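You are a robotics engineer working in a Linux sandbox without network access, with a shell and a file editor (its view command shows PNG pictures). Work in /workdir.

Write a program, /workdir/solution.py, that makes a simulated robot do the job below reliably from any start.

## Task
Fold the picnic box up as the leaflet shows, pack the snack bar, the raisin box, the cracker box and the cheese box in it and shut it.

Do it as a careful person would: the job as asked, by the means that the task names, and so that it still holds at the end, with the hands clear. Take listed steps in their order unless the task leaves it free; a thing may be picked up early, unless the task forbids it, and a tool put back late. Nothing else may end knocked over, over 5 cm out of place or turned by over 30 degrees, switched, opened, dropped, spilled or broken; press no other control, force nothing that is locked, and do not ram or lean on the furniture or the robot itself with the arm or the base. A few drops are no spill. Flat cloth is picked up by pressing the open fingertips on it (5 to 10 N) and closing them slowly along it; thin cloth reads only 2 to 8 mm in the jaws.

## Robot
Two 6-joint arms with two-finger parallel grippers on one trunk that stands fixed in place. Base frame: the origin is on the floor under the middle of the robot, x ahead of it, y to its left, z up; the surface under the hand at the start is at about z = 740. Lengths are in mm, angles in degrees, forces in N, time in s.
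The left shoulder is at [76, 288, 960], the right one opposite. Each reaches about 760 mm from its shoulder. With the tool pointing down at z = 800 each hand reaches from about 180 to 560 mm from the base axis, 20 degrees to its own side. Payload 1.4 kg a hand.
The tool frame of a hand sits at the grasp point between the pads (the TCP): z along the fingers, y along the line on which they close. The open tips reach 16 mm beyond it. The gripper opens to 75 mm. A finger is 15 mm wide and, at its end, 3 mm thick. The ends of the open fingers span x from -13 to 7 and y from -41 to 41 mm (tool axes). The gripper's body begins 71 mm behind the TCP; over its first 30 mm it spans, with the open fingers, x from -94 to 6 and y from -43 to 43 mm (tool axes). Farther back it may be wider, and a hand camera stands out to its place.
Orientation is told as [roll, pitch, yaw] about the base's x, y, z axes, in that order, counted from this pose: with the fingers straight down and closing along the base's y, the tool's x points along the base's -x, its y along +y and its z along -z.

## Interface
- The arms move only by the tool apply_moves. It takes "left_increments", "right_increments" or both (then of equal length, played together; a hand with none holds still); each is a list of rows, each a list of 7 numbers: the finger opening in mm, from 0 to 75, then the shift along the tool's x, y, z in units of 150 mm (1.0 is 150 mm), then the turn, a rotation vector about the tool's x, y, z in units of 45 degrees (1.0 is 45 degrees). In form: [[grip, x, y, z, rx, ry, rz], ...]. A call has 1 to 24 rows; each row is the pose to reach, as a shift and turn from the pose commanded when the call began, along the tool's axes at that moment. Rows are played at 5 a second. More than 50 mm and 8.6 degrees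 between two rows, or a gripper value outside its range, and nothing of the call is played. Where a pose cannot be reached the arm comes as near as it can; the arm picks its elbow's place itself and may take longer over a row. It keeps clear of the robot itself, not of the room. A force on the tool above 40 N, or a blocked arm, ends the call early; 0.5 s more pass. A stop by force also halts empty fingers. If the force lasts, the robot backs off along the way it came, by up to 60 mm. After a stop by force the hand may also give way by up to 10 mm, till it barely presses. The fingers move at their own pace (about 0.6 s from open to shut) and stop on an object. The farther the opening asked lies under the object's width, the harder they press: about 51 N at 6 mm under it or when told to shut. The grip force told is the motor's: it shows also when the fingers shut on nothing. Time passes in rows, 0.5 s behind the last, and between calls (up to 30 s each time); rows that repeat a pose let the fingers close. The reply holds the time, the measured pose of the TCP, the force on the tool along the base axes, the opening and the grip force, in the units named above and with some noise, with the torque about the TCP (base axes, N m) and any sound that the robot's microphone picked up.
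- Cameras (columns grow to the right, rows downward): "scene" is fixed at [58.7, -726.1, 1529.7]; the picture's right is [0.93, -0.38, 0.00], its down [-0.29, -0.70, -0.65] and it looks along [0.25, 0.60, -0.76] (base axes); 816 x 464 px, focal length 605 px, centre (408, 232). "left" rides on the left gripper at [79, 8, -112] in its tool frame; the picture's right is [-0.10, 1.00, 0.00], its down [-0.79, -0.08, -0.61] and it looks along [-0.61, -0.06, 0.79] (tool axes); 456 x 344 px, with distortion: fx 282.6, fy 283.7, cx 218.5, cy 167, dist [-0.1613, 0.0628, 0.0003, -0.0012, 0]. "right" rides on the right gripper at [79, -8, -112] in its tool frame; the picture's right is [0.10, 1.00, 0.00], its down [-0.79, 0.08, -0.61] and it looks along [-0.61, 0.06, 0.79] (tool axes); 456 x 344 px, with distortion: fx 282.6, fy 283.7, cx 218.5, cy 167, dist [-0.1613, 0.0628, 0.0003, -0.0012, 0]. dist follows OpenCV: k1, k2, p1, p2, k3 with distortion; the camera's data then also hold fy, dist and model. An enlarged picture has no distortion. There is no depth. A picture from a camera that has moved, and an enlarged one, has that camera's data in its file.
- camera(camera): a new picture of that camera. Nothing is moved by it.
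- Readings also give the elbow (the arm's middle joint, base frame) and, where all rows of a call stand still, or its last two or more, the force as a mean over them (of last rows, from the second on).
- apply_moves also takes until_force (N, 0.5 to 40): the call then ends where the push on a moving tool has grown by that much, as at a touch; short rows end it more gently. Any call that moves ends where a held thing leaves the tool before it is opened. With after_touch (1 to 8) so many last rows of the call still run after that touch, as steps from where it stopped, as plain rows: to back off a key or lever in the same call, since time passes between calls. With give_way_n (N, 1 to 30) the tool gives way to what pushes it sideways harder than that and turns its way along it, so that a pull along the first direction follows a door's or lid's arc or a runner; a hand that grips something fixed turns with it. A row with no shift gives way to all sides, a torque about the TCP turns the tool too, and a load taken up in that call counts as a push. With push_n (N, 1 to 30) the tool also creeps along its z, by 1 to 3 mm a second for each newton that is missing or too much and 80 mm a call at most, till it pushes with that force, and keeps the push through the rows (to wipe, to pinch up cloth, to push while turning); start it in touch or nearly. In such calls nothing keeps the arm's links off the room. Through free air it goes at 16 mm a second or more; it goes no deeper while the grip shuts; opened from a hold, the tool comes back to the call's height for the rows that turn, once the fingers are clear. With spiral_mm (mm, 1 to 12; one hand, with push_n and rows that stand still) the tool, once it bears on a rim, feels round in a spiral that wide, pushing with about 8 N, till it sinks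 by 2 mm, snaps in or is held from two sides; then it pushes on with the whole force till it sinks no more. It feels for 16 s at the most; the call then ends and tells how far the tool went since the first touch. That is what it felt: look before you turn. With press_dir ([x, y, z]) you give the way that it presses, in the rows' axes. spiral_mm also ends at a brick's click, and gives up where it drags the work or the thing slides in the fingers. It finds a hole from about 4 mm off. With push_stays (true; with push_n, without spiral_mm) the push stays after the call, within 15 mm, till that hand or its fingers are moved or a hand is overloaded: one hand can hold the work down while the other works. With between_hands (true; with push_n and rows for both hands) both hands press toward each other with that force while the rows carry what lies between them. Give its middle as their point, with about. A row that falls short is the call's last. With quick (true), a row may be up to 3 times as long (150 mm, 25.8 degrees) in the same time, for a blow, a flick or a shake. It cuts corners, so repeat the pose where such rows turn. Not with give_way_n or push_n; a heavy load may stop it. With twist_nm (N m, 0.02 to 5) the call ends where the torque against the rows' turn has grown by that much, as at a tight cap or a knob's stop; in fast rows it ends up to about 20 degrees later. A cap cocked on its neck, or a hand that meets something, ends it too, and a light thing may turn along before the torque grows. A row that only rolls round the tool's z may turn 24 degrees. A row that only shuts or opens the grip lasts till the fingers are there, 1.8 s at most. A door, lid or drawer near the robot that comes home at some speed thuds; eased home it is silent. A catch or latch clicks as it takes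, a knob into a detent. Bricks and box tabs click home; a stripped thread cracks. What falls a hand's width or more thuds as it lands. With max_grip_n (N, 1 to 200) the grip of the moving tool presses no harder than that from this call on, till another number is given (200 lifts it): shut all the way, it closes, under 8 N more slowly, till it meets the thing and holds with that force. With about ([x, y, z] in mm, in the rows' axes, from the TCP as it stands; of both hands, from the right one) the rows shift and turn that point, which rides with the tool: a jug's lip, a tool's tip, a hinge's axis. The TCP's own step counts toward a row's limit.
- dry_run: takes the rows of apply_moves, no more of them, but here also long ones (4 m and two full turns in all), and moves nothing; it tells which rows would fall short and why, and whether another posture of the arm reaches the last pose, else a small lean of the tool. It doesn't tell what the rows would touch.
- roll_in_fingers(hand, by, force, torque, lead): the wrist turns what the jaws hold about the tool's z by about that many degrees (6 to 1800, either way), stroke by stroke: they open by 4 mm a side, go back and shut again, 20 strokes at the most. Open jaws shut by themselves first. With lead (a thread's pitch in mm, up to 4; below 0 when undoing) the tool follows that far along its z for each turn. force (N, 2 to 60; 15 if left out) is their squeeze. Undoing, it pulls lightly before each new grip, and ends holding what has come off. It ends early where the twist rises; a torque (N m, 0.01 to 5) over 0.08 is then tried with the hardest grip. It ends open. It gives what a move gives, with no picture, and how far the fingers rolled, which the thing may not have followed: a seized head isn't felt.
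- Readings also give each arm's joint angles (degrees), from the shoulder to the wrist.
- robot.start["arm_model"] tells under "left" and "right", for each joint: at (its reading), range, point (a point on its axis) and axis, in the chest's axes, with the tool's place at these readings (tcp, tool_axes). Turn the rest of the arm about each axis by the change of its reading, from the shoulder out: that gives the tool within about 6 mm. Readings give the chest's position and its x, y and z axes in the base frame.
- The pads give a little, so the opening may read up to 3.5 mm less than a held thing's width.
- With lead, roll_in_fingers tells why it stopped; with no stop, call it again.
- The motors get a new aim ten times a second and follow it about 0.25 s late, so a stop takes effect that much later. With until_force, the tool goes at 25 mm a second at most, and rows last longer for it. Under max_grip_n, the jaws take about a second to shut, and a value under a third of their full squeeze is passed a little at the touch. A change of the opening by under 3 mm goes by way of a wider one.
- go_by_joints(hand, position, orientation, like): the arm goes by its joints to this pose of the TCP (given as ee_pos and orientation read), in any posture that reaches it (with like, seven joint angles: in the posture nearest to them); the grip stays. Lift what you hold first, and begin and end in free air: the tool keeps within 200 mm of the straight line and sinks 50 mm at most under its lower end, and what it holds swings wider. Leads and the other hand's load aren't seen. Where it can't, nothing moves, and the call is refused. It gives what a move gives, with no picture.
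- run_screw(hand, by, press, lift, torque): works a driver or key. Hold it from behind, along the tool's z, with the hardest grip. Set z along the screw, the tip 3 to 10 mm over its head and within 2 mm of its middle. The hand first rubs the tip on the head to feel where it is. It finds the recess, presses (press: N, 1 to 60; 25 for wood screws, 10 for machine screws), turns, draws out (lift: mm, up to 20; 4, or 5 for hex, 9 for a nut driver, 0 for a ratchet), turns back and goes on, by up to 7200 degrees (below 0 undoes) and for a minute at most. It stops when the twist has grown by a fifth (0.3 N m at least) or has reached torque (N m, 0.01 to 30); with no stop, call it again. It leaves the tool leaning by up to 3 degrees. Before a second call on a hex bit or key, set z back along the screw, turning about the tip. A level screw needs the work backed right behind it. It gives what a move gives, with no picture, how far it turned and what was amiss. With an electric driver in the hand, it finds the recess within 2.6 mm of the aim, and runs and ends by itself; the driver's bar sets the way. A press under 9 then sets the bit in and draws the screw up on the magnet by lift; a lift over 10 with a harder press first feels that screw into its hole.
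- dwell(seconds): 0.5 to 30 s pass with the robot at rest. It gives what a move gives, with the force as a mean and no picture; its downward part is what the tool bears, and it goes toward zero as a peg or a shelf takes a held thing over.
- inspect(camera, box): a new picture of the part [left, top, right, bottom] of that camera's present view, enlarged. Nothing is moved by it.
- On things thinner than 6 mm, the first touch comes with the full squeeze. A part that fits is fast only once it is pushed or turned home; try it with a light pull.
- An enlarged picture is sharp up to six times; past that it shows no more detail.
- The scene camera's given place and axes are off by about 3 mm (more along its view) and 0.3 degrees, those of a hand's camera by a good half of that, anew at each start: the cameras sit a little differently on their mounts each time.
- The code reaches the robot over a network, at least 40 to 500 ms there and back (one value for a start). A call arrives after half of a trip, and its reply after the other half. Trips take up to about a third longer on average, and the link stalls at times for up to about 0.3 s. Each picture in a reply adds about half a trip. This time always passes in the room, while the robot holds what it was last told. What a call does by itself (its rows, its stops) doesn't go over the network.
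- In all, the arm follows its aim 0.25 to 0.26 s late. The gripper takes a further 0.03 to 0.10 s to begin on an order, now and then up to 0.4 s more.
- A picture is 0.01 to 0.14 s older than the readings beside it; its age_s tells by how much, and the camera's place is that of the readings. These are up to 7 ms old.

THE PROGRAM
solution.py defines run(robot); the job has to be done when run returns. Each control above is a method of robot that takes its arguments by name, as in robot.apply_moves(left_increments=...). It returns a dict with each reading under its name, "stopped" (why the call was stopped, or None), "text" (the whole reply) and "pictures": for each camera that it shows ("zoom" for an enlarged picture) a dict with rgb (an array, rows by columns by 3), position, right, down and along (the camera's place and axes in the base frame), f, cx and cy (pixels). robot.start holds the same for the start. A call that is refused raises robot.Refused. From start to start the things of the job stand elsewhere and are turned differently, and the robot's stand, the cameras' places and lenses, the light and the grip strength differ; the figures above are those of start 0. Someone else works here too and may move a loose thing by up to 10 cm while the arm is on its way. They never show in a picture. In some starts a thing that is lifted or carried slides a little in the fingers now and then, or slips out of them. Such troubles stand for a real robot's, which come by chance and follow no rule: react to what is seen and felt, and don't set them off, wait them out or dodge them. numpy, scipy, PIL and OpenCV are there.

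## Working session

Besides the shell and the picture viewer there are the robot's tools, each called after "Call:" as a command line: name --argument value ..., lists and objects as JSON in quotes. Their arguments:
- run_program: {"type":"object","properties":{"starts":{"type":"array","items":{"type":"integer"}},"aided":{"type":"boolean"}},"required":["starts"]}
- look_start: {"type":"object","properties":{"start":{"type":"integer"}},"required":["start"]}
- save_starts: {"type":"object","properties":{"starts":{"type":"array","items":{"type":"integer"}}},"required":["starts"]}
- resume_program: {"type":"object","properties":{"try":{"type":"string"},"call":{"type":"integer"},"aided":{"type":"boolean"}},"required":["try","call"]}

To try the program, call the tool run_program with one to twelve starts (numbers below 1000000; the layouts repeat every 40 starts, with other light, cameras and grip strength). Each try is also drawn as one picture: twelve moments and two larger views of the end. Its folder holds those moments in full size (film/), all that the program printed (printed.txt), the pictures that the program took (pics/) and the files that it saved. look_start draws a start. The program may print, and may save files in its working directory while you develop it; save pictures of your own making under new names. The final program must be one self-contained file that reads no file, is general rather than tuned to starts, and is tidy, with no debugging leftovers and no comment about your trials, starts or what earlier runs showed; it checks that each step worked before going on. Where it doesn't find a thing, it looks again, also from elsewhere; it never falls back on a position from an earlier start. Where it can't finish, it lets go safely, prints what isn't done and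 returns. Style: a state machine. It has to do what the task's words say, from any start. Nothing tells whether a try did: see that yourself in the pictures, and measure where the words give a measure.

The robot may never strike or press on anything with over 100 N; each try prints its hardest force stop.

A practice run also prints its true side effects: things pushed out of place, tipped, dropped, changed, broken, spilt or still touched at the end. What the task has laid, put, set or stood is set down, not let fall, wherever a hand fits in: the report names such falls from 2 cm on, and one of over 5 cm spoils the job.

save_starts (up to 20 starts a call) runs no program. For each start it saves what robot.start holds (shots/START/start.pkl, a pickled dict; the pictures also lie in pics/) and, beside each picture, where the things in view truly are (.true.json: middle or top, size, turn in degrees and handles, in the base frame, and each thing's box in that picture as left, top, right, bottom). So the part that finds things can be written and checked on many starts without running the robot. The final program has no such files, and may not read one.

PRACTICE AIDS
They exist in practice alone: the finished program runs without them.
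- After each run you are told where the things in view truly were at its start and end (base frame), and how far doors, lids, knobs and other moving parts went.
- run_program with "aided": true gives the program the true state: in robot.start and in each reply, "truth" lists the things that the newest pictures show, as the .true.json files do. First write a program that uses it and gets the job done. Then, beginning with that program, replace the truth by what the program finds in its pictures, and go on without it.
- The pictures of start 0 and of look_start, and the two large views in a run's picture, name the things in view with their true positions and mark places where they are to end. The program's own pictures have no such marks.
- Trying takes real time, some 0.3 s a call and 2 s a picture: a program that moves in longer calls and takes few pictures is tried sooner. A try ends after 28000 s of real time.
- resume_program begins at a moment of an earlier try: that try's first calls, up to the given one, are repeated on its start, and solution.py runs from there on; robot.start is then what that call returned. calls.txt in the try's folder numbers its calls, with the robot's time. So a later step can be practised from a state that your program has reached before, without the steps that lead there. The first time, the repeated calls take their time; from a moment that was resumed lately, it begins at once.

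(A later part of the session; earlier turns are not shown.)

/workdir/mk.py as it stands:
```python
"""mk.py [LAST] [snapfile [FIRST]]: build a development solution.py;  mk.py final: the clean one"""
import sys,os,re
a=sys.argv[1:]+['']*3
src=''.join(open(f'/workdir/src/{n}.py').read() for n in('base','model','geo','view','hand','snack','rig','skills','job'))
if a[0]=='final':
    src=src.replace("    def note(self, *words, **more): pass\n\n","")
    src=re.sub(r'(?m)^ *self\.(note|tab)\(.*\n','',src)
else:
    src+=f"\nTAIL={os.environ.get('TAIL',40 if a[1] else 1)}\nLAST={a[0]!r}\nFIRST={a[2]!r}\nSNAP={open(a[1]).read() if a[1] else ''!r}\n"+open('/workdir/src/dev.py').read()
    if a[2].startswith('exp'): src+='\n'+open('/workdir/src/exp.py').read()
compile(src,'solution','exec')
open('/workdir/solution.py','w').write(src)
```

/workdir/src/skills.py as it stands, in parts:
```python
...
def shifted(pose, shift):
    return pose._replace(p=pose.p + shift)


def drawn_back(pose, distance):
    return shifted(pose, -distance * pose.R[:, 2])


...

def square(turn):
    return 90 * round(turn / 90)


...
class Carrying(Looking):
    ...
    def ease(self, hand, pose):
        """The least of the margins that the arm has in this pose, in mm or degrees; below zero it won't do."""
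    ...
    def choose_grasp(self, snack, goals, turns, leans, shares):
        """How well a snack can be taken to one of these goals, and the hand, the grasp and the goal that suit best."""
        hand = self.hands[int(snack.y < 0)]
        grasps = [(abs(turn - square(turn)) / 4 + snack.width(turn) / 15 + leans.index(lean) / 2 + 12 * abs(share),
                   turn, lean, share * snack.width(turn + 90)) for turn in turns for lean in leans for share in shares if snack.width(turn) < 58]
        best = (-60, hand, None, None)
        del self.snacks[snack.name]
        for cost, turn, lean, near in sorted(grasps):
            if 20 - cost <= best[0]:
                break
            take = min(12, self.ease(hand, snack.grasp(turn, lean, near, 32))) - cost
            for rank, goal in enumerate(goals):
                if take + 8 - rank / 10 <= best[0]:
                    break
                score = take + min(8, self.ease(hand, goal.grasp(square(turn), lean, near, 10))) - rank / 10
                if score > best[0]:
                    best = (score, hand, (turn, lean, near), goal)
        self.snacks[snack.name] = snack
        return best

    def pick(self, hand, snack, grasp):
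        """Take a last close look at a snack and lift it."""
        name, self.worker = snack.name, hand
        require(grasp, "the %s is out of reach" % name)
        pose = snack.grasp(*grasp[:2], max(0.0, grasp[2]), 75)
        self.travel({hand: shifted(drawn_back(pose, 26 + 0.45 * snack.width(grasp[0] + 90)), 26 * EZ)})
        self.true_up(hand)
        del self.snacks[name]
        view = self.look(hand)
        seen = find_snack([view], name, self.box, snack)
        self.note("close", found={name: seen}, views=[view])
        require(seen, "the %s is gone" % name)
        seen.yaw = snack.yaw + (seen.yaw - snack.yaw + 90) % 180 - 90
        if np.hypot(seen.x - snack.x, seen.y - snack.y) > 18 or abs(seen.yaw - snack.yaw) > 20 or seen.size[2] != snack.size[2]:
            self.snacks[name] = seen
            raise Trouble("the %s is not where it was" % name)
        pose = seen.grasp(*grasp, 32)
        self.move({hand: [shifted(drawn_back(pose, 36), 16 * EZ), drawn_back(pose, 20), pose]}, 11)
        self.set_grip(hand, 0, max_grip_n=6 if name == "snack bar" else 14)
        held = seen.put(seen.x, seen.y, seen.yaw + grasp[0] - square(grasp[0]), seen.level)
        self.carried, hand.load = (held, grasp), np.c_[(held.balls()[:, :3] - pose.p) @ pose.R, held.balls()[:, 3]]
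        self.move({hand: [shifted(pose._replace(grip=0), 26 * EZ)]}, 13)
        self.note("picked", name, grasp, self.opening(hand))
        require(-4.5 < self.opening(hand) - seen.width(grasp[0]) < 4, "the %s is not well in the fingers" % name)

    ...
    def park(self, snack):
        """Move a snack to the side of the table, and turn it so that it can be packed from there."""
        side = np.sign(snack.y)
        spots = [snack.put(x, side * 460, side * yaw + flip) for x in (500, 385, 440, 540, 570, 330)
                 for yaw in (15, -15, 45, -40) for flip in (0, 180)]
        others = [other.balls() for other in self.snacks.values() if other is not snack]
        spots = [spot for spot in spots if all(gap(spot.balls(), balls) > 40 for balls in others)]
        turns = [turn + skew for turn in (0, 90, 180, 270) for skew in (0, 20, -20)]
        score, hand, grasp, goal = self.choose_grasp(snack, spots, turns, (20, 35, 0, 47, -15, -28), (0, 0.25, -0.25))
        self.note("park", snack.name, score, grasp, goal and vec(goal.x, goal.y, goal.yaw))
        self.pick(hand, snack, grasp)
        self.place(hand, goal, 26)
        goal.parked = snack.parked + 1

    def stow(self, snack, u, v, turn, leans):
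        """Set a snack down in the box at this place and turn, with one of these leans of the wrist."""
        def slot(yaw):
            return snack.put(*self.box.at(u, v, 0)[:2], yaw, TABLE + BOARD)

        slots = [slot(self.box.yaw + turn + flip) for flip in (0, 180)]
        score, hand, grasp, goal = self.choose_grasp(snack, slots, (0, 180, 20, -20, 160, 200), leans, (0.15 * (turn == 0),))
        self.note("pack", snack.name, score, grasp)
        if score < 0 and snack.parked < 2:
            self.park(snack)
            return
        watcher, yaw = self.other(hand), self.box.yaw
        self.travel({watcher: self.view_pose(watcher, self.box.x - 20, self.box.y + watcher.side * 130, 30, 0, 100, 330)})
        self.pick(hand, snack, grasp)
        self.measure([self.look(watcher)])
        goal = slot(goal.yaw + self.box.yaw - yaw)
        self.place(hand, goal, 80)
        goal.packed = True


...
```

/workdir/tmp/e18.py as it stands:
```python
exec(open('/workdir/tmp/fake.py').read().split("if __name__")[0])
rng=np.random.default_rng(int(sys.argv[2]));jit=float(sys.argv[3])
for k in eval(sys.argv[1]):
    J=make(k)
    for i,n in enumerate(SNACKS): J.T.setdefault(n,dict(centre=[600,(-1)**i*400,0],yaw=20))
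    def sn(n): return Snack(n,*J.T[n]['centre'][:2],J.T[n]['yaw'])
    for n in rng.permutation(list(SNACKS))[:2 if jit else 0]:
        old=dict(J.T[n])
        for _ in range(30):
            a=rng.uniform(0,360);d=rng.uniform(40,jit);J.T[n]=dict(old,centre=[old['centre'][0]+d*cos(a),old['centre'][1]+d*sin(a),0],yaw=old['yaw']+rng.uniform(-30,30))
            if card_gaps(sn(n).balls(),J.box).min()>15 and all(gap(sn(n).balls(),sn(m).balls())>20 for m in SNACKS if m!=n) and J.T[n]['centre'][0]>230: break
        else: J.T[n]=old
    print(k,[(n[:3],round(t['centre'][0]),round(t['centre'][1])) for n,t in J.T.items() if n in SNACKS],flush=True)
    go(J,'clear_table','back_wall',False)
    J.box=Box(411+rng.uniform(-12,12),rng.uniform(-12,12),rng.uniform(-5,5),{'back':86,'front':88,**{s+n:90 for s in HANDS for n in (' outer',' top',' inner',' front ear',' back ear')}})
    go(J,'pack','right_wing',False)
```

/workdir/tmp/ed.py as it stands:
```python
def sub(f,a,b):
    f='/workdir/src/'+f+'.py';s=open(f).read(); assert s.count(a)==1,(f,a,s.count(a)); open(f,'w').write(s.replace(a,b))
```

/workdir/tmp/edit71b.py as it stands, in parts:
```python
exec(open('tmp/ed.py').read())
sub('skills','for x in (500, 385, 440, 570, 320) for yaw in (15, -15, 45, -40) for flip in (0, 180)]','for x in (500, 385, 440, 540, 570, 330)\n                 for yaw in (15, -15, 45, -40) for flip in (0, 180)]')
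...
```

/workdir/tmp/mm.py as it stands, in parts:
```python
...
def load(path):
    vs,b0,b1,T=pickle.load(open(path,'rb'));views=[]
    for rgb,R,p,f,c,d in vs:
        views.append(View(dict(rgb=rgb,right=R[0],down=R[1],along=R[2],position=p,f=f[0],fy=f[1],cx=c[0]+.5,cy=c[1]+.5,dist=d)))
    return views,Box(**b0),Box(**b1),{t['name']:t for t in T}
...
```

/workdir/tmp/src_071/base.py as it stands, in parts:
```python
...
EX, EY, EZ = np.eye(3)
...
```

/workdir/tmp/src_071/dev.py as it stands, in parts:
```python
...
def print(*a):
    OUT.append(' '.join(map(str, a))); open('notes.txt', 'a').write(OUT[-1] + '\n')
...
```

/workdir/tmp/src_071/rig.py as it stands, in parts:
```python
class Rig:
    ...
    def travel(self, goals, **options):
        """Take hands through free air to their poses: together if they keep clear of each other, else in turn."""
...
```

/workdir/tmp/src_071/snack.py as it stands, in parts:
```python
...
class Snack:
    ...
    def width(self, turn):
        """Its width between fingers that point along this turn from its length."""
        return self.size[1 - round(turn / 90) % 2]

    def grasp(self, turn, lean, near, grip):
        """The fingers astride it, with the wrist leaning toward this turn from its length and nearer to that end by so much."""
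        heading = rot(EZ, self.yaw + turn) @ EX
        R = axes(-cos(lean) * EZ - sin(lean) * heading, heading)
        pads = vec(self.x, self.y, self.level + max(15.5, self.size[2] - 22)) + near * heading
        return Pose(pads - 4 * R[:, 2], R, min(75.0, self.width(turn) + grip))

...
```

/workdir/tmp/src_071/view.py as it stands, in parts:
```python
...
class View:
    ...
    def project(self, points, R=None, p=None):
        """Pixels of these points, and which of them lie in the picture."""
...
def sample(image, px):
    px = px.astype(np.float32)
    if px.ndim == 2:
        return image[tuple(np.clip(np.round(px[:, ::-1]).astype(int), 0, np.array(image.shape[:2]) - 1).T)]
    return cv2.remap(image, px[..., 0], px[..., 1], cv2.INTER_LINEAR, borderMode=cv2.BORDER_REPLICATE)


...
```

View /workdir/start0/pics/000_scene.png

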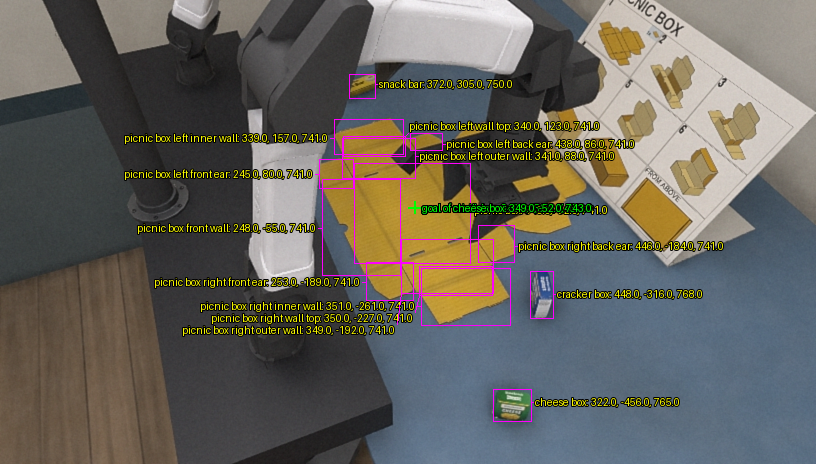

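```bash
cd /workdir; cat tmp/mm.py | head -20; cat > tmp/e19.py <<'EOF'
exec(open('/workdir/tmp/mm.py').read().split("if __name__")[0])
import glob
for d in sorted(glob.glob('/workdir/runs/070_start*'))[:12]:
    f=sorted(glob.glob(d+'/s0*.pkl'))[0]
    views=load(f)[0]
    ys=np.arange(-900,901,20.);out=[]
    for x in (300,450):
        t=np.zeros(len(ys));s=np.zeros(len(ys))
        for v in views:
            px,ok=v.project(np.c_[np.full(len(ys),x),ys,np.full(len(ys),740)]);t+=ok*sample(v.table,px);s+=ok
        out.append((ys[t>0].min(),ys[t>0].max(),'seen',ys[s>0].min(),ys[s>0].max()))
    print(d[-2:],out)
EOF
python3 tmp/e19.py 2>&1 | sed 's/np.float64//g' | cut -c1-200
```

```text
"""offline re-measure: load(path) -> views, box before, box after, truth"""
import sys,os,pickle,json,time,glob
sys.path.insert(0,'/workdir/tmp')
from mont import mont
exec(''.join(open(f'/workdir/src/{n}.py').read() for n in('base','model','geo','view','hand','snack','rig','skills','job') if os.path.exists(f'/workdir/src/{n}.py')))
exec(open('/workdir/src/dev.py').read().split('class Dev')[0])
def load(path):
    vs,b0,b1,T=pickle.load(open(path,'rb'));views=[]
    for rgb,R,p,f,c,d in vs:
        views.append(View(dict(rgb=rgb,right=R[0],down=R[1],along=R[2],position=p,f=f[0],fy=f[1],cx=c[0]+.5,cy=c[1]+.5,dist=d)))
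    return views,Box(**b0),Box(**b1),{t['name']:t for t in T}
def show(b): return (round(float(b.x),1),round(float(b.y),1),round(float(b.yaw),1),{short(k):round(float(v)) for k,v in b.folds.items()})
del print
60 [((-580.0), (560.0), 'seen', (-900.0), (900.0)), ((-560.0), (560.0), 'seen', (-900.0), (900.0))]
62 [((-580.0), (560.0), 'seen', (-900.0), (900.0)), ((-560.0), (540.0), 'seen', (-900.0), (900.0))]
63 [((-580.0), (560.0), 'seen', (-900.0), (900.0)), ((-560.0), (540.0), 'seen', (-900.0), (900.0))]
65 [((-560.0), (580.0), 'seen', (-900.0), (900.0)), ((-560.0), (560.0), 'seen', (-900.0), (900.0))]
66 [((-580.0), (580.0), 'seen', (-900.0), (900.0)), ((-560.0), (560.0), 'seen', (-900.0), (900.0))]
67 [((-560.0), (580.0), 'seen', (-900.0), (900.0)), ((-560.0), (560.0), 'seen', (-900.0), (900.0))]
68 [((-560.0), (580.0), 'seen', (-900.0), (900.0)), ((-560.0), (560.0), 'seen', (-900.0), (900.0))]
69 [((-580.0), (560.0), 'seen', (-900.0), (900.0)), ((-560.0), (540.0), 'seen', (-900.0), (900.0))]
70 [((-560.0), (580.0), 'seen', (-900.0), (900.0)), ((-560.0), (560.0), 'seen', (-900.0), (900.0))]
71 [((-560.0), (560.0), 'seen', (-900.0), (900.0)), ((-560.0), (560.0), 'seen', (-900.0), (900.0))]
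72 [((-580.0), (580.0), 'seen', (-900.0), (900.0)), ((-560.0), (560.0), 'seen', (-900.0), (900.0))]
73 [((-580.0), (580.0), 'seen', (-900.0), (900.0)), ((-560.0), (560.0), 'seen', (-900.0), (900.0))]
```

```bash
cd /workdir; cat > tmp/edit71c.py <<'EOF'
exec(open('tmp/ed.py').read())
sub('skills','for x in (500, 385, 440, 540, 570, 330)\n','for x in (500, 385, 440, 540, 570, 355, 600, 325)\n')
sub('skills','balls) > 40 for balls in others','balls) > 36 for balls in others')
sub('skills','''            take = min(12, self.ease(hand, snack.grasp(turn, lean, near, 32))) - cost
''','''            take = min(12, self.ease(hand, snack.grasp(turn, lean, near, 32)), self.ease(hand, overlook(snack, turn, lean, near)) + 3) - cost
''')
sub('skills','''        pose = snack.grasp(*grasp[:2], max(0.0, grasp[2]), 75)
        self.travel({hand: shifted(drawn_back(pose, 26 + 0.45 * snack.width(grasp[0] + 90)), 26 * EZ)})
''','''        self.travel({hand: overlook(snack, *grasp)})
''')
sub('skills','''def square(turn):''','''def overlook(snack, turn, lean, near):
    """The pose just short of a grasp, from which the hand's camera sees all of the snack."""
    return shifted(drawn_back(snack.grasp(turn, lean, max(0.0, near), 75), 26 + 0.45 * snack.width(turn + 90)), 26 * EZ)


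def square(turn):''')
EOF
python3 tmp/edit71c.py; (python3 tmp/e18.py "[0,3,12,13,20,25,26,37,38]" 1 100 > tmp/o1.txt 2>&1 &  python3 tmp/e18.py "[0,3,12,13,20,25,26,37,38]" 0 0 > tmp/o2.txt 2>&1;  wait); cat tmp/o2.txt tmp/o1.txt | grep -B1 "^ " | cut -c1-170; python3 mk.py done; rm -r tmp/src_071; cp -r src tmp/src_071
```

```text
0 [('sna', 372, 305), ('cra', 448, -316), ('che', 322, -456), ('rai', 600, -400)]
     pack cheese box 0.9 [160  40   7]
  pack           t  21 cpu  1 stand/arm/table/leaf [ 39 132  44  -2] lim [119  78  16  17  59  38] miss 0.0 BAD
3 [('sna', 501, 261), ('rai', 751, 246), ('cra', 728, -106), ('che', 333, -249)]
     park cracker box -1.0 [160  47  13] [ 385 -460  -15]
     park raisin box 4.0 [180  47  10] [355 460 -15]
--
20 [('sna', 376, 362), ('rai', 611, 321), ('cra', 683, -227), ('che', 455, -287)]
     pack raisin box 4.8 [200  40   6]
25 [('sna', 384, 349), ('rai', 548, 254), ('cra', 243, -382), ('che', 389, -461)]
     pack raisin box 4.7 [20 40  6]
--
3 [('sna', 501, 261), ('rai', 794, 294), ('cra', 728, -106), ('che', 347, -306)]
     park cracker box -1.0 [160  47  13] [ 385 -460  -15]
     park raisin box -60
  TROUBLE clear_table the raisin box is out of reach
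     pack raisin box -60
     park raisin box -60
  TROUBLE pack the raisin box is out of reach
12 [('sna', 790, 270), ('rai', 569, 170), ('cra', 538, -414), ('che', 590, -320)]
     park snack bar -60
  TROUBLE clear_table the snack bar is out of reach
     pack snack bar -60
     park snack bar -60
  TROUBLE pack the snack bar is out of reach
--
20 [('sna', 376, 362), ('rai', 611, 321), ('cra', 627, -217), ('che', 511, -359)]
     pack raisin box 4.8 [200  40   6]
25 [('sna', 384, 349), ('rai', 588, 310), ('cra', 303, -434), ('che', 389, -461)]
     pack cracker box -5.7 [-20  40   8]
     pack raisin box 4.7 [20 40  6]
```

```bash
cd /workdir; sed -i 's/if score < 0 and snack.parked < 2:/if score < 3 and snack.parked < 2:/' src/skills.py; python3 mk.py done; cp src/skills.py tmp/src_071/
```

```text
(no output)
```

Call:
run_program --starts '[62,63,66,67,72,73,74,75,76,77,78,79]' --aided true

```text
start 62: the program ran to its end; ended at 788 s after 370 calls; force stops 0; side effects: none; picture: runs/071_start62/film.png
truly, at the start (base frame, mm): picnic box middle [413.0, -10.0, 741.0], turned -107.0 degrees; snack bar middle [443.0, 324.0, 750.0], turned -100.0 degrees; picnic box inside top [417.0, -11.0, 743.0], turned -107.0 degrees; raisin box middle [647.0, 134.0, 768.0], turned 139.0 degrees; cracker box middle [333.0, -280.0, 768.0], turned -127.0 degrees; cheese box middle [537.0, -388.0, 765.0], turned 136.0 degrees; picnic box right front ear middle [281.0, -110.0, 741.0], turned to -0.0 degrees (shut 90.0, open 0.0); picnic box left front ear middle [361.0, 148.0, 741.0], turned to -0.0 degrees (shut 90.0, open 0.0); picnic box right outer wall middle [371.0, -143.0, 741.0], turned to 0.0 degrees (shut 90.0, open 0.0); picnic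 box right wall top middle [361.0, -177.0, 741.0], turned to 0.0 degrees (shut 90.0, open 0.0); picnic box right inner wall middle [351.0, -209.0, 741.0], turned to 0.0 degrees (shut 90.0, open 0.0); picnic box front wall middle [320.0, 19.0, 741.0], turned to 0.0 degrees (shut 90.0, open 0.0); picnic box left outer wall middle [455.0, 124.0, 741.0], turned to 0.0 degrees (shut 90.0, open 0.0); picnic box right back ear middle [465.0, -167.0, 741.0], turned to 0.0 degrees (shut 90.0, open 0.0); picnic box left wall top middle [465.0, 157.0, 741.0], turned to 0.0 degrees (shut 90.0, open 0.0); picnic box left inner wall middle [475.0, 190.0, 741.0], turned to 0.0 degrees (shut 90.0, open 0.0)
truly, at the end (base frame, mm): picnic box left wall top middle [397.0, 110.0, 804.0], turned to 93.2 degrees (shut 90.0, open 0.0); picnic box right wall top middle [412.0, -100.0, 804.0], turned to 92.7 degrees (shut 90.0, open 0.0); picnic box right front ear middle [374.0, -103.0, 774.0], turned to 89.6 degrees (shut 90.0, open 0.0); picnic box left front ear middle [359.0, 107.0, 774.0], turned to 89.6 degrees (shut 90.0, open 0.0); picnic box left outer wall middle [397.0, 113.0, 773.0], turned to 89.6 degrees (shut 90.0, open 0.0); picnic box left lid wing middle [398.0, 101.0, 779.0], turned to 90.8 degrees (shut 90.0, open 0.0); picnic box right outer wall middle [412.0, -104.0, 773.0], turned to 89.6 degrees (shut 90.0, open 0.0); picnic box left inner wall middle [398.0, 106.0, 773.0], turned to 86.2 degrees (shut 90.0, open 0.0); picnic box right lid wing middle [411.0, -92.0, 779.0], turned to 91.0 degrees (shut 90.0, open 0.0); picnic box right inner wall middle [412.0, -97.0, 773.0], turned to 86.6 degrees (shut 90.0, open 0.0); picnic box lid middle [405.0, 5.0, 802.0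], turned to 90.9 degrees (shut 90.0, open 0.0); picnic box front wall middle [336.0, 0.0, 773.0], turned to 86.4 degrees (shut 90.0, open 0.0); picnic box tuck flap middle [341.0, 0.0, 772.0], turned to 88.7 degrees (shut 90.0, open 0.0); picnic box back wall middle [470.0, 9.0, 773.0], turned to 91.2 degrees (shut 90.0, open 0.0)
truly, parts that move: picnic box right front ear turns from 90 (shut) to 0 (open) degrees: -0 at the start, -0 to 152.9 on the way, 89.6 at the end; picnic box left front ear turns from 90 (shut) to 0 (open) degrees: -0 at the start, -22.9 to 156.9 on the way, 89.6 at the end; picnic box right outer wall turns from 90 (shut) to 0 (open) degrees: 0 at the start, -0.1 to 90.3 on the way, 89.6 at the end; picnic box right wall top turns from 90 (shut) to 0 (open) degrees: 0 at the start, 0 to 98.1 on the way, 92.7 at the end; picnic box right inner wall turns from 90 (shut) to 0 (open) degrees: 0 at the start, 0 to 109.7 on the way, 86.6 at the end; picnic box front wall turns from 90 (shut) to 0 (open) degrees: 0 at the start, 0 to 127.1 on the way, 86.4 at the end; picnic box left outer wall turns from 90 (shut) to 0 (open) degrees: 0 at the start, -0.3 to 90.4 on the way, 89.6 at the end; picnic box right back ear turns from 90 (shut) to 0 (open) degrees: 0 at the start, -38.4 to 147 on the way, 89.6 at the end
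370 end tip [-51, -174, 136] d [0, 0, -1] a 0 F [2, 0, 0] H 1 | 405 5 4 LT93 RT93 RFE90 LFE90 LO90 LW91 LI86 RO90 RW91 RI87 LBE90

start 63: the program ran to its end; ended at 793 s after 358 calls; force stops 0; side effects: none; picture: runs/071_start63/film.png
truly, at the start (base frame, mm): picnic box middle [321.0, 19.0, 741.0], turned -108.0 degrees; snack bar middle [284.0, 383.0, 750.0], turned -166.0 degrees; picnic box inside top [325.0, 18.0, 743.0], turned -108.0 degrees; raisin box middle [452.0, 279.0, 768.0], turned 51.0 degrees; cracker box middle [322.0, -337.0, 768.0], turned 3.0 degrees; cheese box middle [443.0, -441.0, 765.0], turned 22.0 degrees; picnic box left outer wall middle [365.0, 152.0, 741.0], turned to 0.0 degrees (shut 90.0, open 0.0); picnic box left front ear middle [272.0, 178.0, 741.0], turned to -0.0 degrees (shut 90.0, open 0.0); picnic box left wall top middle [376.0, 185.0, 741.0], turned to 0.0 degrees (shut 90.0, open 0.0); picnic box front wall middle [228.0, 50.0, 741.0], turned to 0.0 degrees (shut 90.0, open 0.0); picnic box right outer wall middle [277.0, -114.0, 741.0], turned to 0.0 degrees (shut 90.0, open 0.0); picnic box right wall top middle [266.0, -147.0, 741.0], turned to 0.0 degrees (shut 90.0, open 0.0); picnic box right back ear middle [371.0, -139.0, 741.0], turned to 0.0 degrees (shut 90.0, open 0.0); picnic box right inner wall middle [255.0, -179.0, 741.0], turned to 0.0 degrees (shut 90.0, open 0.0); picnic box left inner wall middle [387.0, 218.0, 741.0], turned to 0.0 degrees (shut 90.0, open 0.0); picnic box left back ear middle [455.0, 117.0, 741.0], turned to 0.0 degrees (shut 90.0, open 0.0)
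truly, at the end (base frame, mm): picnic box right wall top middle [411.0, -100.0, 804.0], turned to 92.4 degrees (shut 90.0, open 0.0); picnic box left wall top middle [415.0, 110.0, 804.0], turned to 93.2 degrees (shut 90.0, open 0.0); picnic box right front ear middle [373.0, -100.0, 774.0], turned to 89.6 degrees (shut 90.0, open 0.0); picnic box right outer wall middle [411.0, -104.0, 773.0], turned to 89.6 degrees (shut 90.0, open 0.0); picnic box left front ear middle [376.0, 110.0, 774.0], turned to 89.6 degrees (shut 90.0, open 0.0); picnic box right lid wing middle [411.0, -91.0, 779.0], turned to 92.5 degrees (shut 90.0, open 0.0); picnic box right inner wall middle [411.0, -97.0, 773.0], turned to 86.9 degrees (shut 90.0, open 0.0); picnic box left outer wall middle [415.0, 113.0, 773.0], turned to 89.6 degrees (shut 90.0, open 0.0); picnic box left lid wing middle [414.0, 101.0, 779.0], turned to 91.5 degrees (shut 90.0, open 0.0); picnic box left inner wall middle [415.0, 106.0, 773.0], turned to 86.1 degrees (shut 90.0, open 0.0); picnic box lid middle [413.0, 5.0, 802.0], turned to 90.9 degrees (shut 90.0, open 0.0); picnic box tuck flap middle [349.0, 6.0, 772.0], turned to 88.7 degrees (shut 90.0, open 0.0); picnic box front wall middle [345.0, 6.0, 773.0], turned to 86.4 degrees (shut 90.0, open 0.0); picnic box back wall middle [479.0, 4.0, 773.0], turned to 91.2 degrees (shut 90.0, open 0.0); leaflet middle [758.0, 26.0, 873.0], turned -74.0 degrees
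truly, parts that move: picnic box left outer wall turns from 90 (shut) to 0 (open) degrees: 0 at the start, -0.6 to 90.4 on the way, 89.6 at the end; picnic box left front ear turns from 90 (shut) to 0 (open) degrees: -0 at the start, -22.7 to 155.5 on the way, 89.6 at the end; picnic box left wall top turns from 90 (shut) to 0 (open) degrees: 0 at the start, 0 to 98.2 on the way, 93.2 at the end; picnic box front wall turns from 90 (shut) to 0 (open) degrees: 0 at the start, 0 to 126.8 on the way, 86.4 at the end; picnic box right outer wall turns from 90 (shut) to 0 (open) degrees: 0 at the start, -0.2 to 90.4 on the way, 89.6 at the end; picnic box right wall top turns from 90 (shut) to 0 (open) degrees: 0 at the start, 0 to 98.2 on the way, 92.4 at the end; picnic box right back ear turns from 90 (shut) to 0 (open) degrees: 0 at the start, -38.9 to 151.2 on the way, 89.6 at the end; picnic box right inner wall turns from 90 (shut) to 0 (open) degrees: 0 at the start, 0 to 111.9 on the way, 86.9 at the end
358 end tip [-33, -173, 140] d [3, 1, 2] a 1 F [2, 0, 0] H 1 | 413 5 -1 RT92 LT93 RFE90 RO90 RW92 LFE90 RI87 LO90 LW92 LI86 LBE90

start 66: the program ran to its end; ended at 787 s after 401 calls; force stops 0; side effects: none; picture: runs/071_start66/film.png
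truly, at the start (base frame, mm): picnic box middle [326.0, 108.0, 741.0], turned -92.0 degrees; snack bar middle [514.0, 352.0, 750.0], turned 173.0 degrees; picnic box inside top [330.0, 107.0, 743.0], turned -92.0 degrees; raisin box middle [408.0, 457.0, 768.0], turned -98.0 degrees; cracker box middle [267.0, -279.0, 768.0], turned -177.0 degrees; cheese box middle [535.0, -160.0, 765.0], turned -53.0 degrees; picnic box left inner wall middle [333.0, 317.0, 741.0], turned to 0.0 degrees (shut 90.0, open 0.0); picnic box left wall top middle [332.0, 282.0, 741.0], turned to 0.0 degrees (shut 90.0, open 0.0); picnic box left front ear middle [234.0, 246.0, 741.0], turned to -0.0 degrees (shut 90.0, open 0.0); picnic box right inner wall middle [319.0, -102.0, 741.0], turned to 0.0 degrees (shut 90.0, open 0.0); picnic box left outer wall middle [330.0, 247.0, 741.0], turned to 0.0 degrees (shut 90.0, open 0.0); picnic box right wall top middle [320.0, -67.0, 741.0], turned to 0.0 degrees (shut 90.0, open 0.0); picnic box left back ear middle [427.0, 239.0, 741.0], turned to 0.0 degrees (shut 90.0, open 0.0)
truly, at the end (base frame, mm): picnic box left wall top middle [429.0, 114.0, 804.0], turned to 92.7 degrees (shut 90.0, open 0.0); picnic box right wall top middle [443.0, -96.0, 804.0], turned to 93.2 degrees (shut 90.0, open 0.0); picnic box right front ear middle [404.0, -99.0, 774.0], turned to 89.5 degrees (shut 90.0, open 0.0); picnic box left front ear middle [390.0, 111.0, 774.0], turned to 89.5 degrees (shut 90.0, open 0.0); picnic box left outer wall middle [429.0, 117.0, 773.0], turned to 89.6 degrees (shut 90.0, open 0.0); picnic box left lid wing middle [429.0, 105.0, 779.0], turned to 90.3 degrees (shut 90.0, open 0.0); picnic box left inner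 wall middle [429.0, 110.0, 773.0], turned to 86.7 degrees (shut 90.0, open 0.0); picnic box right outer wall middle [443.0, -100.0, 773.0], turned to 89.6 degrees (shut 90.0, open 0.0); picnic box right lid wing middle [442.0, -88.0, 779.0], turned to 91.5 degrees (shut 90.0, open 0.0); picnic box right inner wall middle [443.0, -93.0, 773.0], turned to 86.2 degrees (shut 90.0, open 0.0); picnic box lid middle [436.0, 9.0, 802.0], turned to 90.9 degrees (shut 90.0, open 0.0); picnic box front wall middle [367.0, 4.0, 773.0], turned to 85.2 degrees (shut 90.0, open 0.0); picnic box tuck flap middle [372.0, 4.0, 772.0], turned to 88.6 degrees (shut 90.0, open 0.0); picnic box back wall middle [502.0, 13.0, 773.0], turned to 91.2 degrees (shut 90.0, open 0.0); leaflet middle [783.0, -20.0, 873.0], turned -82.0 degrees
truly, parts that move: picnic box left inner wall turns from 90 (shut) to 0 (open) degrees: 0 at the start, -0.1 to 110.1 on the way, 86.7 at the end; picnic box left wall top turns from 90 (shut) to 0 (open) degrees: 0 at the start, 0 to 96.8 on the way, 92.7 at the end; picnic box left front ear turns from 90 (shut) to 0 (open) degrees: -0 at the start, -22.6 to 155.4 on the way, 89.5 at the end; picnic box right inner wall turns from 90 (shut) to 0 (open) degrees: 0 at the start, 0 to 109.5 on the way, 86.2 at the end; picnic box left outer wall turns from 90 (shut) to 0 (open) degrees: 0 at the start, -0.2 to 90.4 on the way, 89.6 at the end; picnic box right wall top turns from 90 (shut) to 0 (open) degrees: 0 at the start, 0 to 98.2 on the way, 93.2 at the end; picnic box left back ear turns from 90 (shut) to 0 (open) degrees: 0 at the start, -42.2 to 149.8 on the way, 89.6 at the end; picnic box left lid wing turns from 90 (shut) to 0 (open) degrees: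 0 at the start, 0 to 158.7 on the way, 90.3 at the end
Trying to pack the snacks: the cracker box is not where it was.
Trying to pack the snacks: the box is not as it should be.
401 end tip [-48, -170, 139] d [1, 1, 2] a 0 F [1, 1, -1] H 0 | 436 9 4 LT93 RT93 RFE90 LFE90 LO90 LW90 LI87 RO90 RW92 RI86 li91

start 67: the program ran to its end; ended at 1012 s after 479 calls; force stops 0; side effects: none; picture: runs/071_start67/film.png
truly, at the start (base frame, mm): picnic box middle [424.0, -61.0, 741.0], turned -67.0 degrees; snack bar middle [317.0, 360.0, 750.0], turned -92.0 degrees; picnic box inside top [428.0, -59.0, 743.0], turned -67.0 degrees; raisin box middle [466.0, 232.0, 768.0], turned 65.0 degrees; cracker box middle [531.0, -395.0, 768.0], turned -134.0 degrees; cheese box middle [412.0, -416.0, 765.0], turned 27.0 degrees; picnic box left wall top middle [356.0, 100.0, 741.0], turned to 0.0 degrees (shut 90.0, open 0.0); picnic box left outer wall middle [369.0, 68.0, 741.0], turned to 0.0 degrees (shut 90.0, open 0.0); picnic box left front ear middle [282.0, 25.0, 741.0], turned to -0.0 degrees (shut 90.0, open 0.0); picnic box left inner wall middle [342.0, 132.0, 741.0], turned to 0.0 degrees (shut 90.0, open 0.0); picnic box left back ear middle [460.0, 101.0, 741.0], turned to 0.0 degrees (shut 90.0, open 0.0); picnic box front wall middle [334.0, -99.0, 741.0], turned to 0.0 degrees (shut 90.0, open 0.0); picnic box right front ear middle [388.0, -223.0, 741.0], turned to -0.0 degrees (shut 90.0, open 0.0); picnic box back wall middle [514.0, -23.0, 741.0], turned to -0.0 degrees (shut 90.0, open 0.0); picnic box right outer wall middle [479.0, -190.0, 741.0], turned to 0.0 degrees (shut 90.0, open 0.0); picnic box left lid wing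 middle [557.0, 127.0, 741.0], turned to 0.0 degrees (shut 90.0, open 0.0)
truly, at the end (base frame, mm): picnic box middle [359.0, -15.0, 741.0], turned -82.0 degrees; snack bar middle [336.0, -17.0, 753.0], turned 97.0 degrees; picnic box right wall top middle [373.0, -119.0, 804.0], turned to 92.9 degrees (shut 90.0, open 0.0); picnic box right lid wing middle [369.0, -112.0, 821.0], turned to 89.6 degrees (shut 90.0, open 0.0); picnic box right outer wall middle [374.0, -122.0, 773.0], turned to 89.6 degrees (shut 90.0, open 0.0); picnic box left wall top middle [344.0, 89.0, 804.0], turned to 93.3 degrees (shut 90.0, open 0.0); picnic box left lid wing middle [342.0, 81.0, 821.0], turned to 89.8 degrees (shut 90.0, open 0.0); picnic box left outer wall middle [344.0, 93.0, 773.0], turned to 89.6 degrees (shut 90.0, open 0.0); picnic box left front ear middle [305.0, 84.0, 774.0], turned to 89.5 degrees (shut 90.0, open 0.0); picnic box tuck flap middle [289.0, -25.0, 883.0], turned to 15.3 degrees (shut 90.0, open 0.0)
truly, parts that move: picnic box left wall top turns from 90 (shut) to 0 (open) degrees: 0 at the start, 0 to 98.3 on the way, 93.3 at the end; picnic box left outer wall turns from 90 (shut) to 0 (open) degrees: 0 at the start, -0.3 to 90.4 on the way, 89.6 at the end; picnic box left front ear turns from 90 (shut) to 0 (open) degrees: -0 at the start, -0 to 151.4 on the way, 89.5 at the end; picnic box left inner wall turns from 90 (shut) to 0 (open) degrees: 0 at the start, 0 to 106.5 on the way, 86.1 at the end; picnic box left back ear turns from 90 (shut) to 0 (open) degrees: 0 at the start, -39.5 to 149.7 on the way, 89.6 at the end; picnic box front wall turns from 90 (shut) to 0 (open) degrees: 0 at the start, 0 to 126.4 on the way, 85.1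 at the end; picnic box right front ear turns from 90 (shut) to 0 (open) degrees: -0 at the start, -23.4 to 151.5 on the way, 89.5 at the end; picnic box back wall turns from 90 (shut) to 0 (open) degrees: -0 at the start, -0 to 151.3 on the way, 91 at the end
Trying to shut the lid: it does not stay shut.
Trying to shut the lid: it does not stay shut.
Trying to shut the lid: it does not stay shut.
Trying to shut the lid: it does not stay shut.
Trying to shut the lid: a move was cut short, out of reach.
Trying to shut the lid: a move was cut short, out of reach.
479 end tip [-109, -435, 155] d [-2, -3, 11] a 2 F [-4, 1, -1] H 0 | 359 -15 8 RT93 RFE90 RW90 RO90 LT93 LW90 LO90 LFE90 LI86 tu15

start 72: the program ran to its end; ended at 745 s after 366 calls; force stops 0; side effects: none; picture: runs/071_start72/film.png
truly, at the start (base frame, mm): picnic box middle [318.0, -54.0, 741.0], turned -61.0 degrees; snack bar middle [429.0, 341.0, 750.0], turned 66.0 degrees; picnic box inside top [321.0, -52.0, 743.0], turned -61.0 degrees; raisin box middle [370.0, 209.0, 768.0], turned 65.0 degrees; cracker box middle [532.0, -294.0, 768.0], turned -139.0 degrees; cheese box middle [246.0, -424.0, 765.0], turned -120.0 degrees; picnic box left back ear middle [337.0, 111.0, 741.0], turned to 0.0 degrees (shut 90.0, open 0.0); picnic box right wall top middle [403.0, -206.0, 741.0], turned to 0.0 degrees (shut 90.0, open 0.0); picnic box right inner wall middle [420.0, -236.0, 741.0], turned to 0.0 degrees (shut 90.0, open 0.0); picnic box right front ear middle [299.0, -218.0, 741.0], turned to -0.0 degrees (shut 90.0, open 0.0); picnic box right outer wall middle [386.0, -176.0, 741.0], turned to 0.0 degrees (shut 90.0, open 0.0); picnic box left outer wall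 middle [250.0, 69.0, 741.0], turned to 0.0 degrees (shut 90.0, open 0.0); picnic box left wall top middle [233.0, 99.0, 741.0], turned to 0.0 degrees (shut 90.0, open 0.0); picnic box left inner wall middle [216.0, 129.0, 741.0], turned to 0.0 degrees (shut 90.0, open 0.0); picnic box left lid wing middle [430.0, 147.0, 741.0], turned to 0.0 degrees (shut 90.0, open 0.0); picnic box back wall middle [404.0, -6.0, 741.0], turned to -0.0 degrees (shut 90.0, open 0.0)
truly, at the end (base frame, mm): picnic box middle [410.0, 3.0, 741.0], turned -84.0 degrees; picnic box left wall top middle [399.0, 107.0, 804.0], turned to 91.8 degrees (shut 90.0, open 0.0); picnic box right wall top middle [421.0, -102.0, 804.0], turned to 92.4 degrees (shut 90.0, open 0.0); picnic box right front ear middle [383.0, -106.0, 773.0], turned to 89.6 degrees (shut 90.0, open 0.0); picnic box left outer wall middle [399.0, 111.0, 773.0], turned to 89.6 degrees (shut 90.0, open 0.0); picnic box left front ear middle [361.0, 103.0, 773.0], turned to 89.6 degrees (shut 90.0, open 0.0); picnic box left lid wing middle [399.0, 99.0, 779.0], turned to 89.8 degrees (shut 90.0, open 0.0); picnic box left inner wall middle [399.0, 104.0, 773.0], turned to 87.6 degrees (shut 90.0, open 0.0); picnic box right outer wall middle [422.0, -105.0, 773.0], turned to 89.6 degrees (shut 90.0, open 0.0); picnic box right lid wing middle [420.0, -94.0, 779.0], turned to 89.6 degrees (shut 90.0, open 0.0); picnic box right inner wall middle [421.0, -98.0, 773.0], turned to 87.0 degrees (shut 90.0, open 0.0); picnic box lid middle [410.0, 3.0, 802.0], turned to 90.8 degrees (shut 90.0, open 0.0); picnic box front wall middle [342.0, -4.0, 773.0], turned to 86.7 degrees (shut 90.0, open 0.0); picnic box tuck flap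 middle [346.0, -4.0, 772.0], turned to 88.7 degrees (shut 90.0, open 0.0); picnic box back wall middle [476.0, 10.0, 773.0], turned to 91.2 degrees (shut 90.0, open 0.0); leaflet middle [776.0, -19.0, 873.0], turned -92.0 degrees
truly, parts that move: picnic box left back ear turns from 90 (shut) to 0 (open) degrees: 0 at the start, -39.3 to 151.9 on the way, 89.6 at the end; picnic box right wall top turns from 90 (shut) to 0 (open) degrees: 0 at the start, 0 to 98.1 on the way, 92.4 at the end; picnic box right inner wall turns from 90 (shut) to 0 (open) degrees: 0 at the start, -0.1 to 109.9 on the way, 87 at the end; picnic box right front ear turns from 90 (shut) to 0 (open) degrees: -0 at the start, -22.9 to 153.5 on the way, 89.6 at the end; picnic box right outer wall turns from 90 (shut) to 0 (open) degrees: 0 at the start, -0.1 to 90.4 on the way, 89.6 at the end; picnic box left outer wall turns from 90 (shut) to 0 (open) degrees: 0 at the start, -0.3 to 90.4 on the way, 89.6 at the end; picnic box left wall top turns from 90 (shut) to 0 (open) degrees: 0 at the start, 0 to 98.1 on the way, 91.8 at the end; picnic box left inner wall turns from 90 (shut) to 0 (open) degrees: 0 at the start, 0 to 105.3 on the way, 87.6 at the end
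366 end tip [-59, -171, 138] d [-1, 0, 0] a 0 F [0, 0, 0] H 0 | 410 3 6 LT92 RT92 RFE90 LO90 LFE90 LW90 LI88 RO90 RW90 RI87

start 73: the program ran to its end; ended at 799 s after 379 calls; force stops 0; side effects: none; picture: runs/071_start73/film.png
truly, at the start (base frame, mm): picnic box middle [277.0, 91.0, 741.0], turned -99.0 degrees; snack bar middle [380.0, 436.0, 750.0], turned 98.0 degrees; picnic box inside top [281.0, 91.0, 743.0], turned -99.0 degrees; raisin box middle [525.0, 247.0, 768.0], turned -61.0 degrees; cracker box middle [376.0, -276.0, 768.0], turned -152.0 degrees; cheese box middle [400.0, -187.0, 765.0], turned -19.0 degrees; picnic box left outer wall middle [299.0, 229.0, 741.0], turned to 0.0 degrees (shut 90.0, open 0.0); picnic box left wall top middle [305.0, 264.0, 741.0], turned to 0.0 degrees (shut 90.0, open 0.0); picnic box left inner wall middle [310.0, 298.0, 741.0], turned to 0.0 degrees (shut 90.0, open 0.0); picnic box left back ear middle [394.0, 209.0, 741.0], turned to 0.0 degrees (shut 90.0, open 0.0); picnic box left front ear middle [203.0, 240.0, 741.0], turned to -0.0 degrees (shut 90.0, open 0.0); picnic box right outer wall middle [254.0, -47.0, 741.0], turned to 0.0 degrees (shut 90.0, open 0.0); picnic box right wall top middle [249.0, -81.0, 741.0], turned to 0.0 degrees (shut 90.0, open 0.0); picnic box right inner wall middle [243.0, -115.0, 741.0], turned to 0.0 degrees (shut 90.0, open 0.0); picnic box right back ear middle [351.0, -57.0, 741.0], turned to 0.0 degrees (shut 90.0, open 0.0); picnic box back wall middle [374.0, 75.0, 741.0], turned to -0.0 degrees (shut 90.0, open 0.0)
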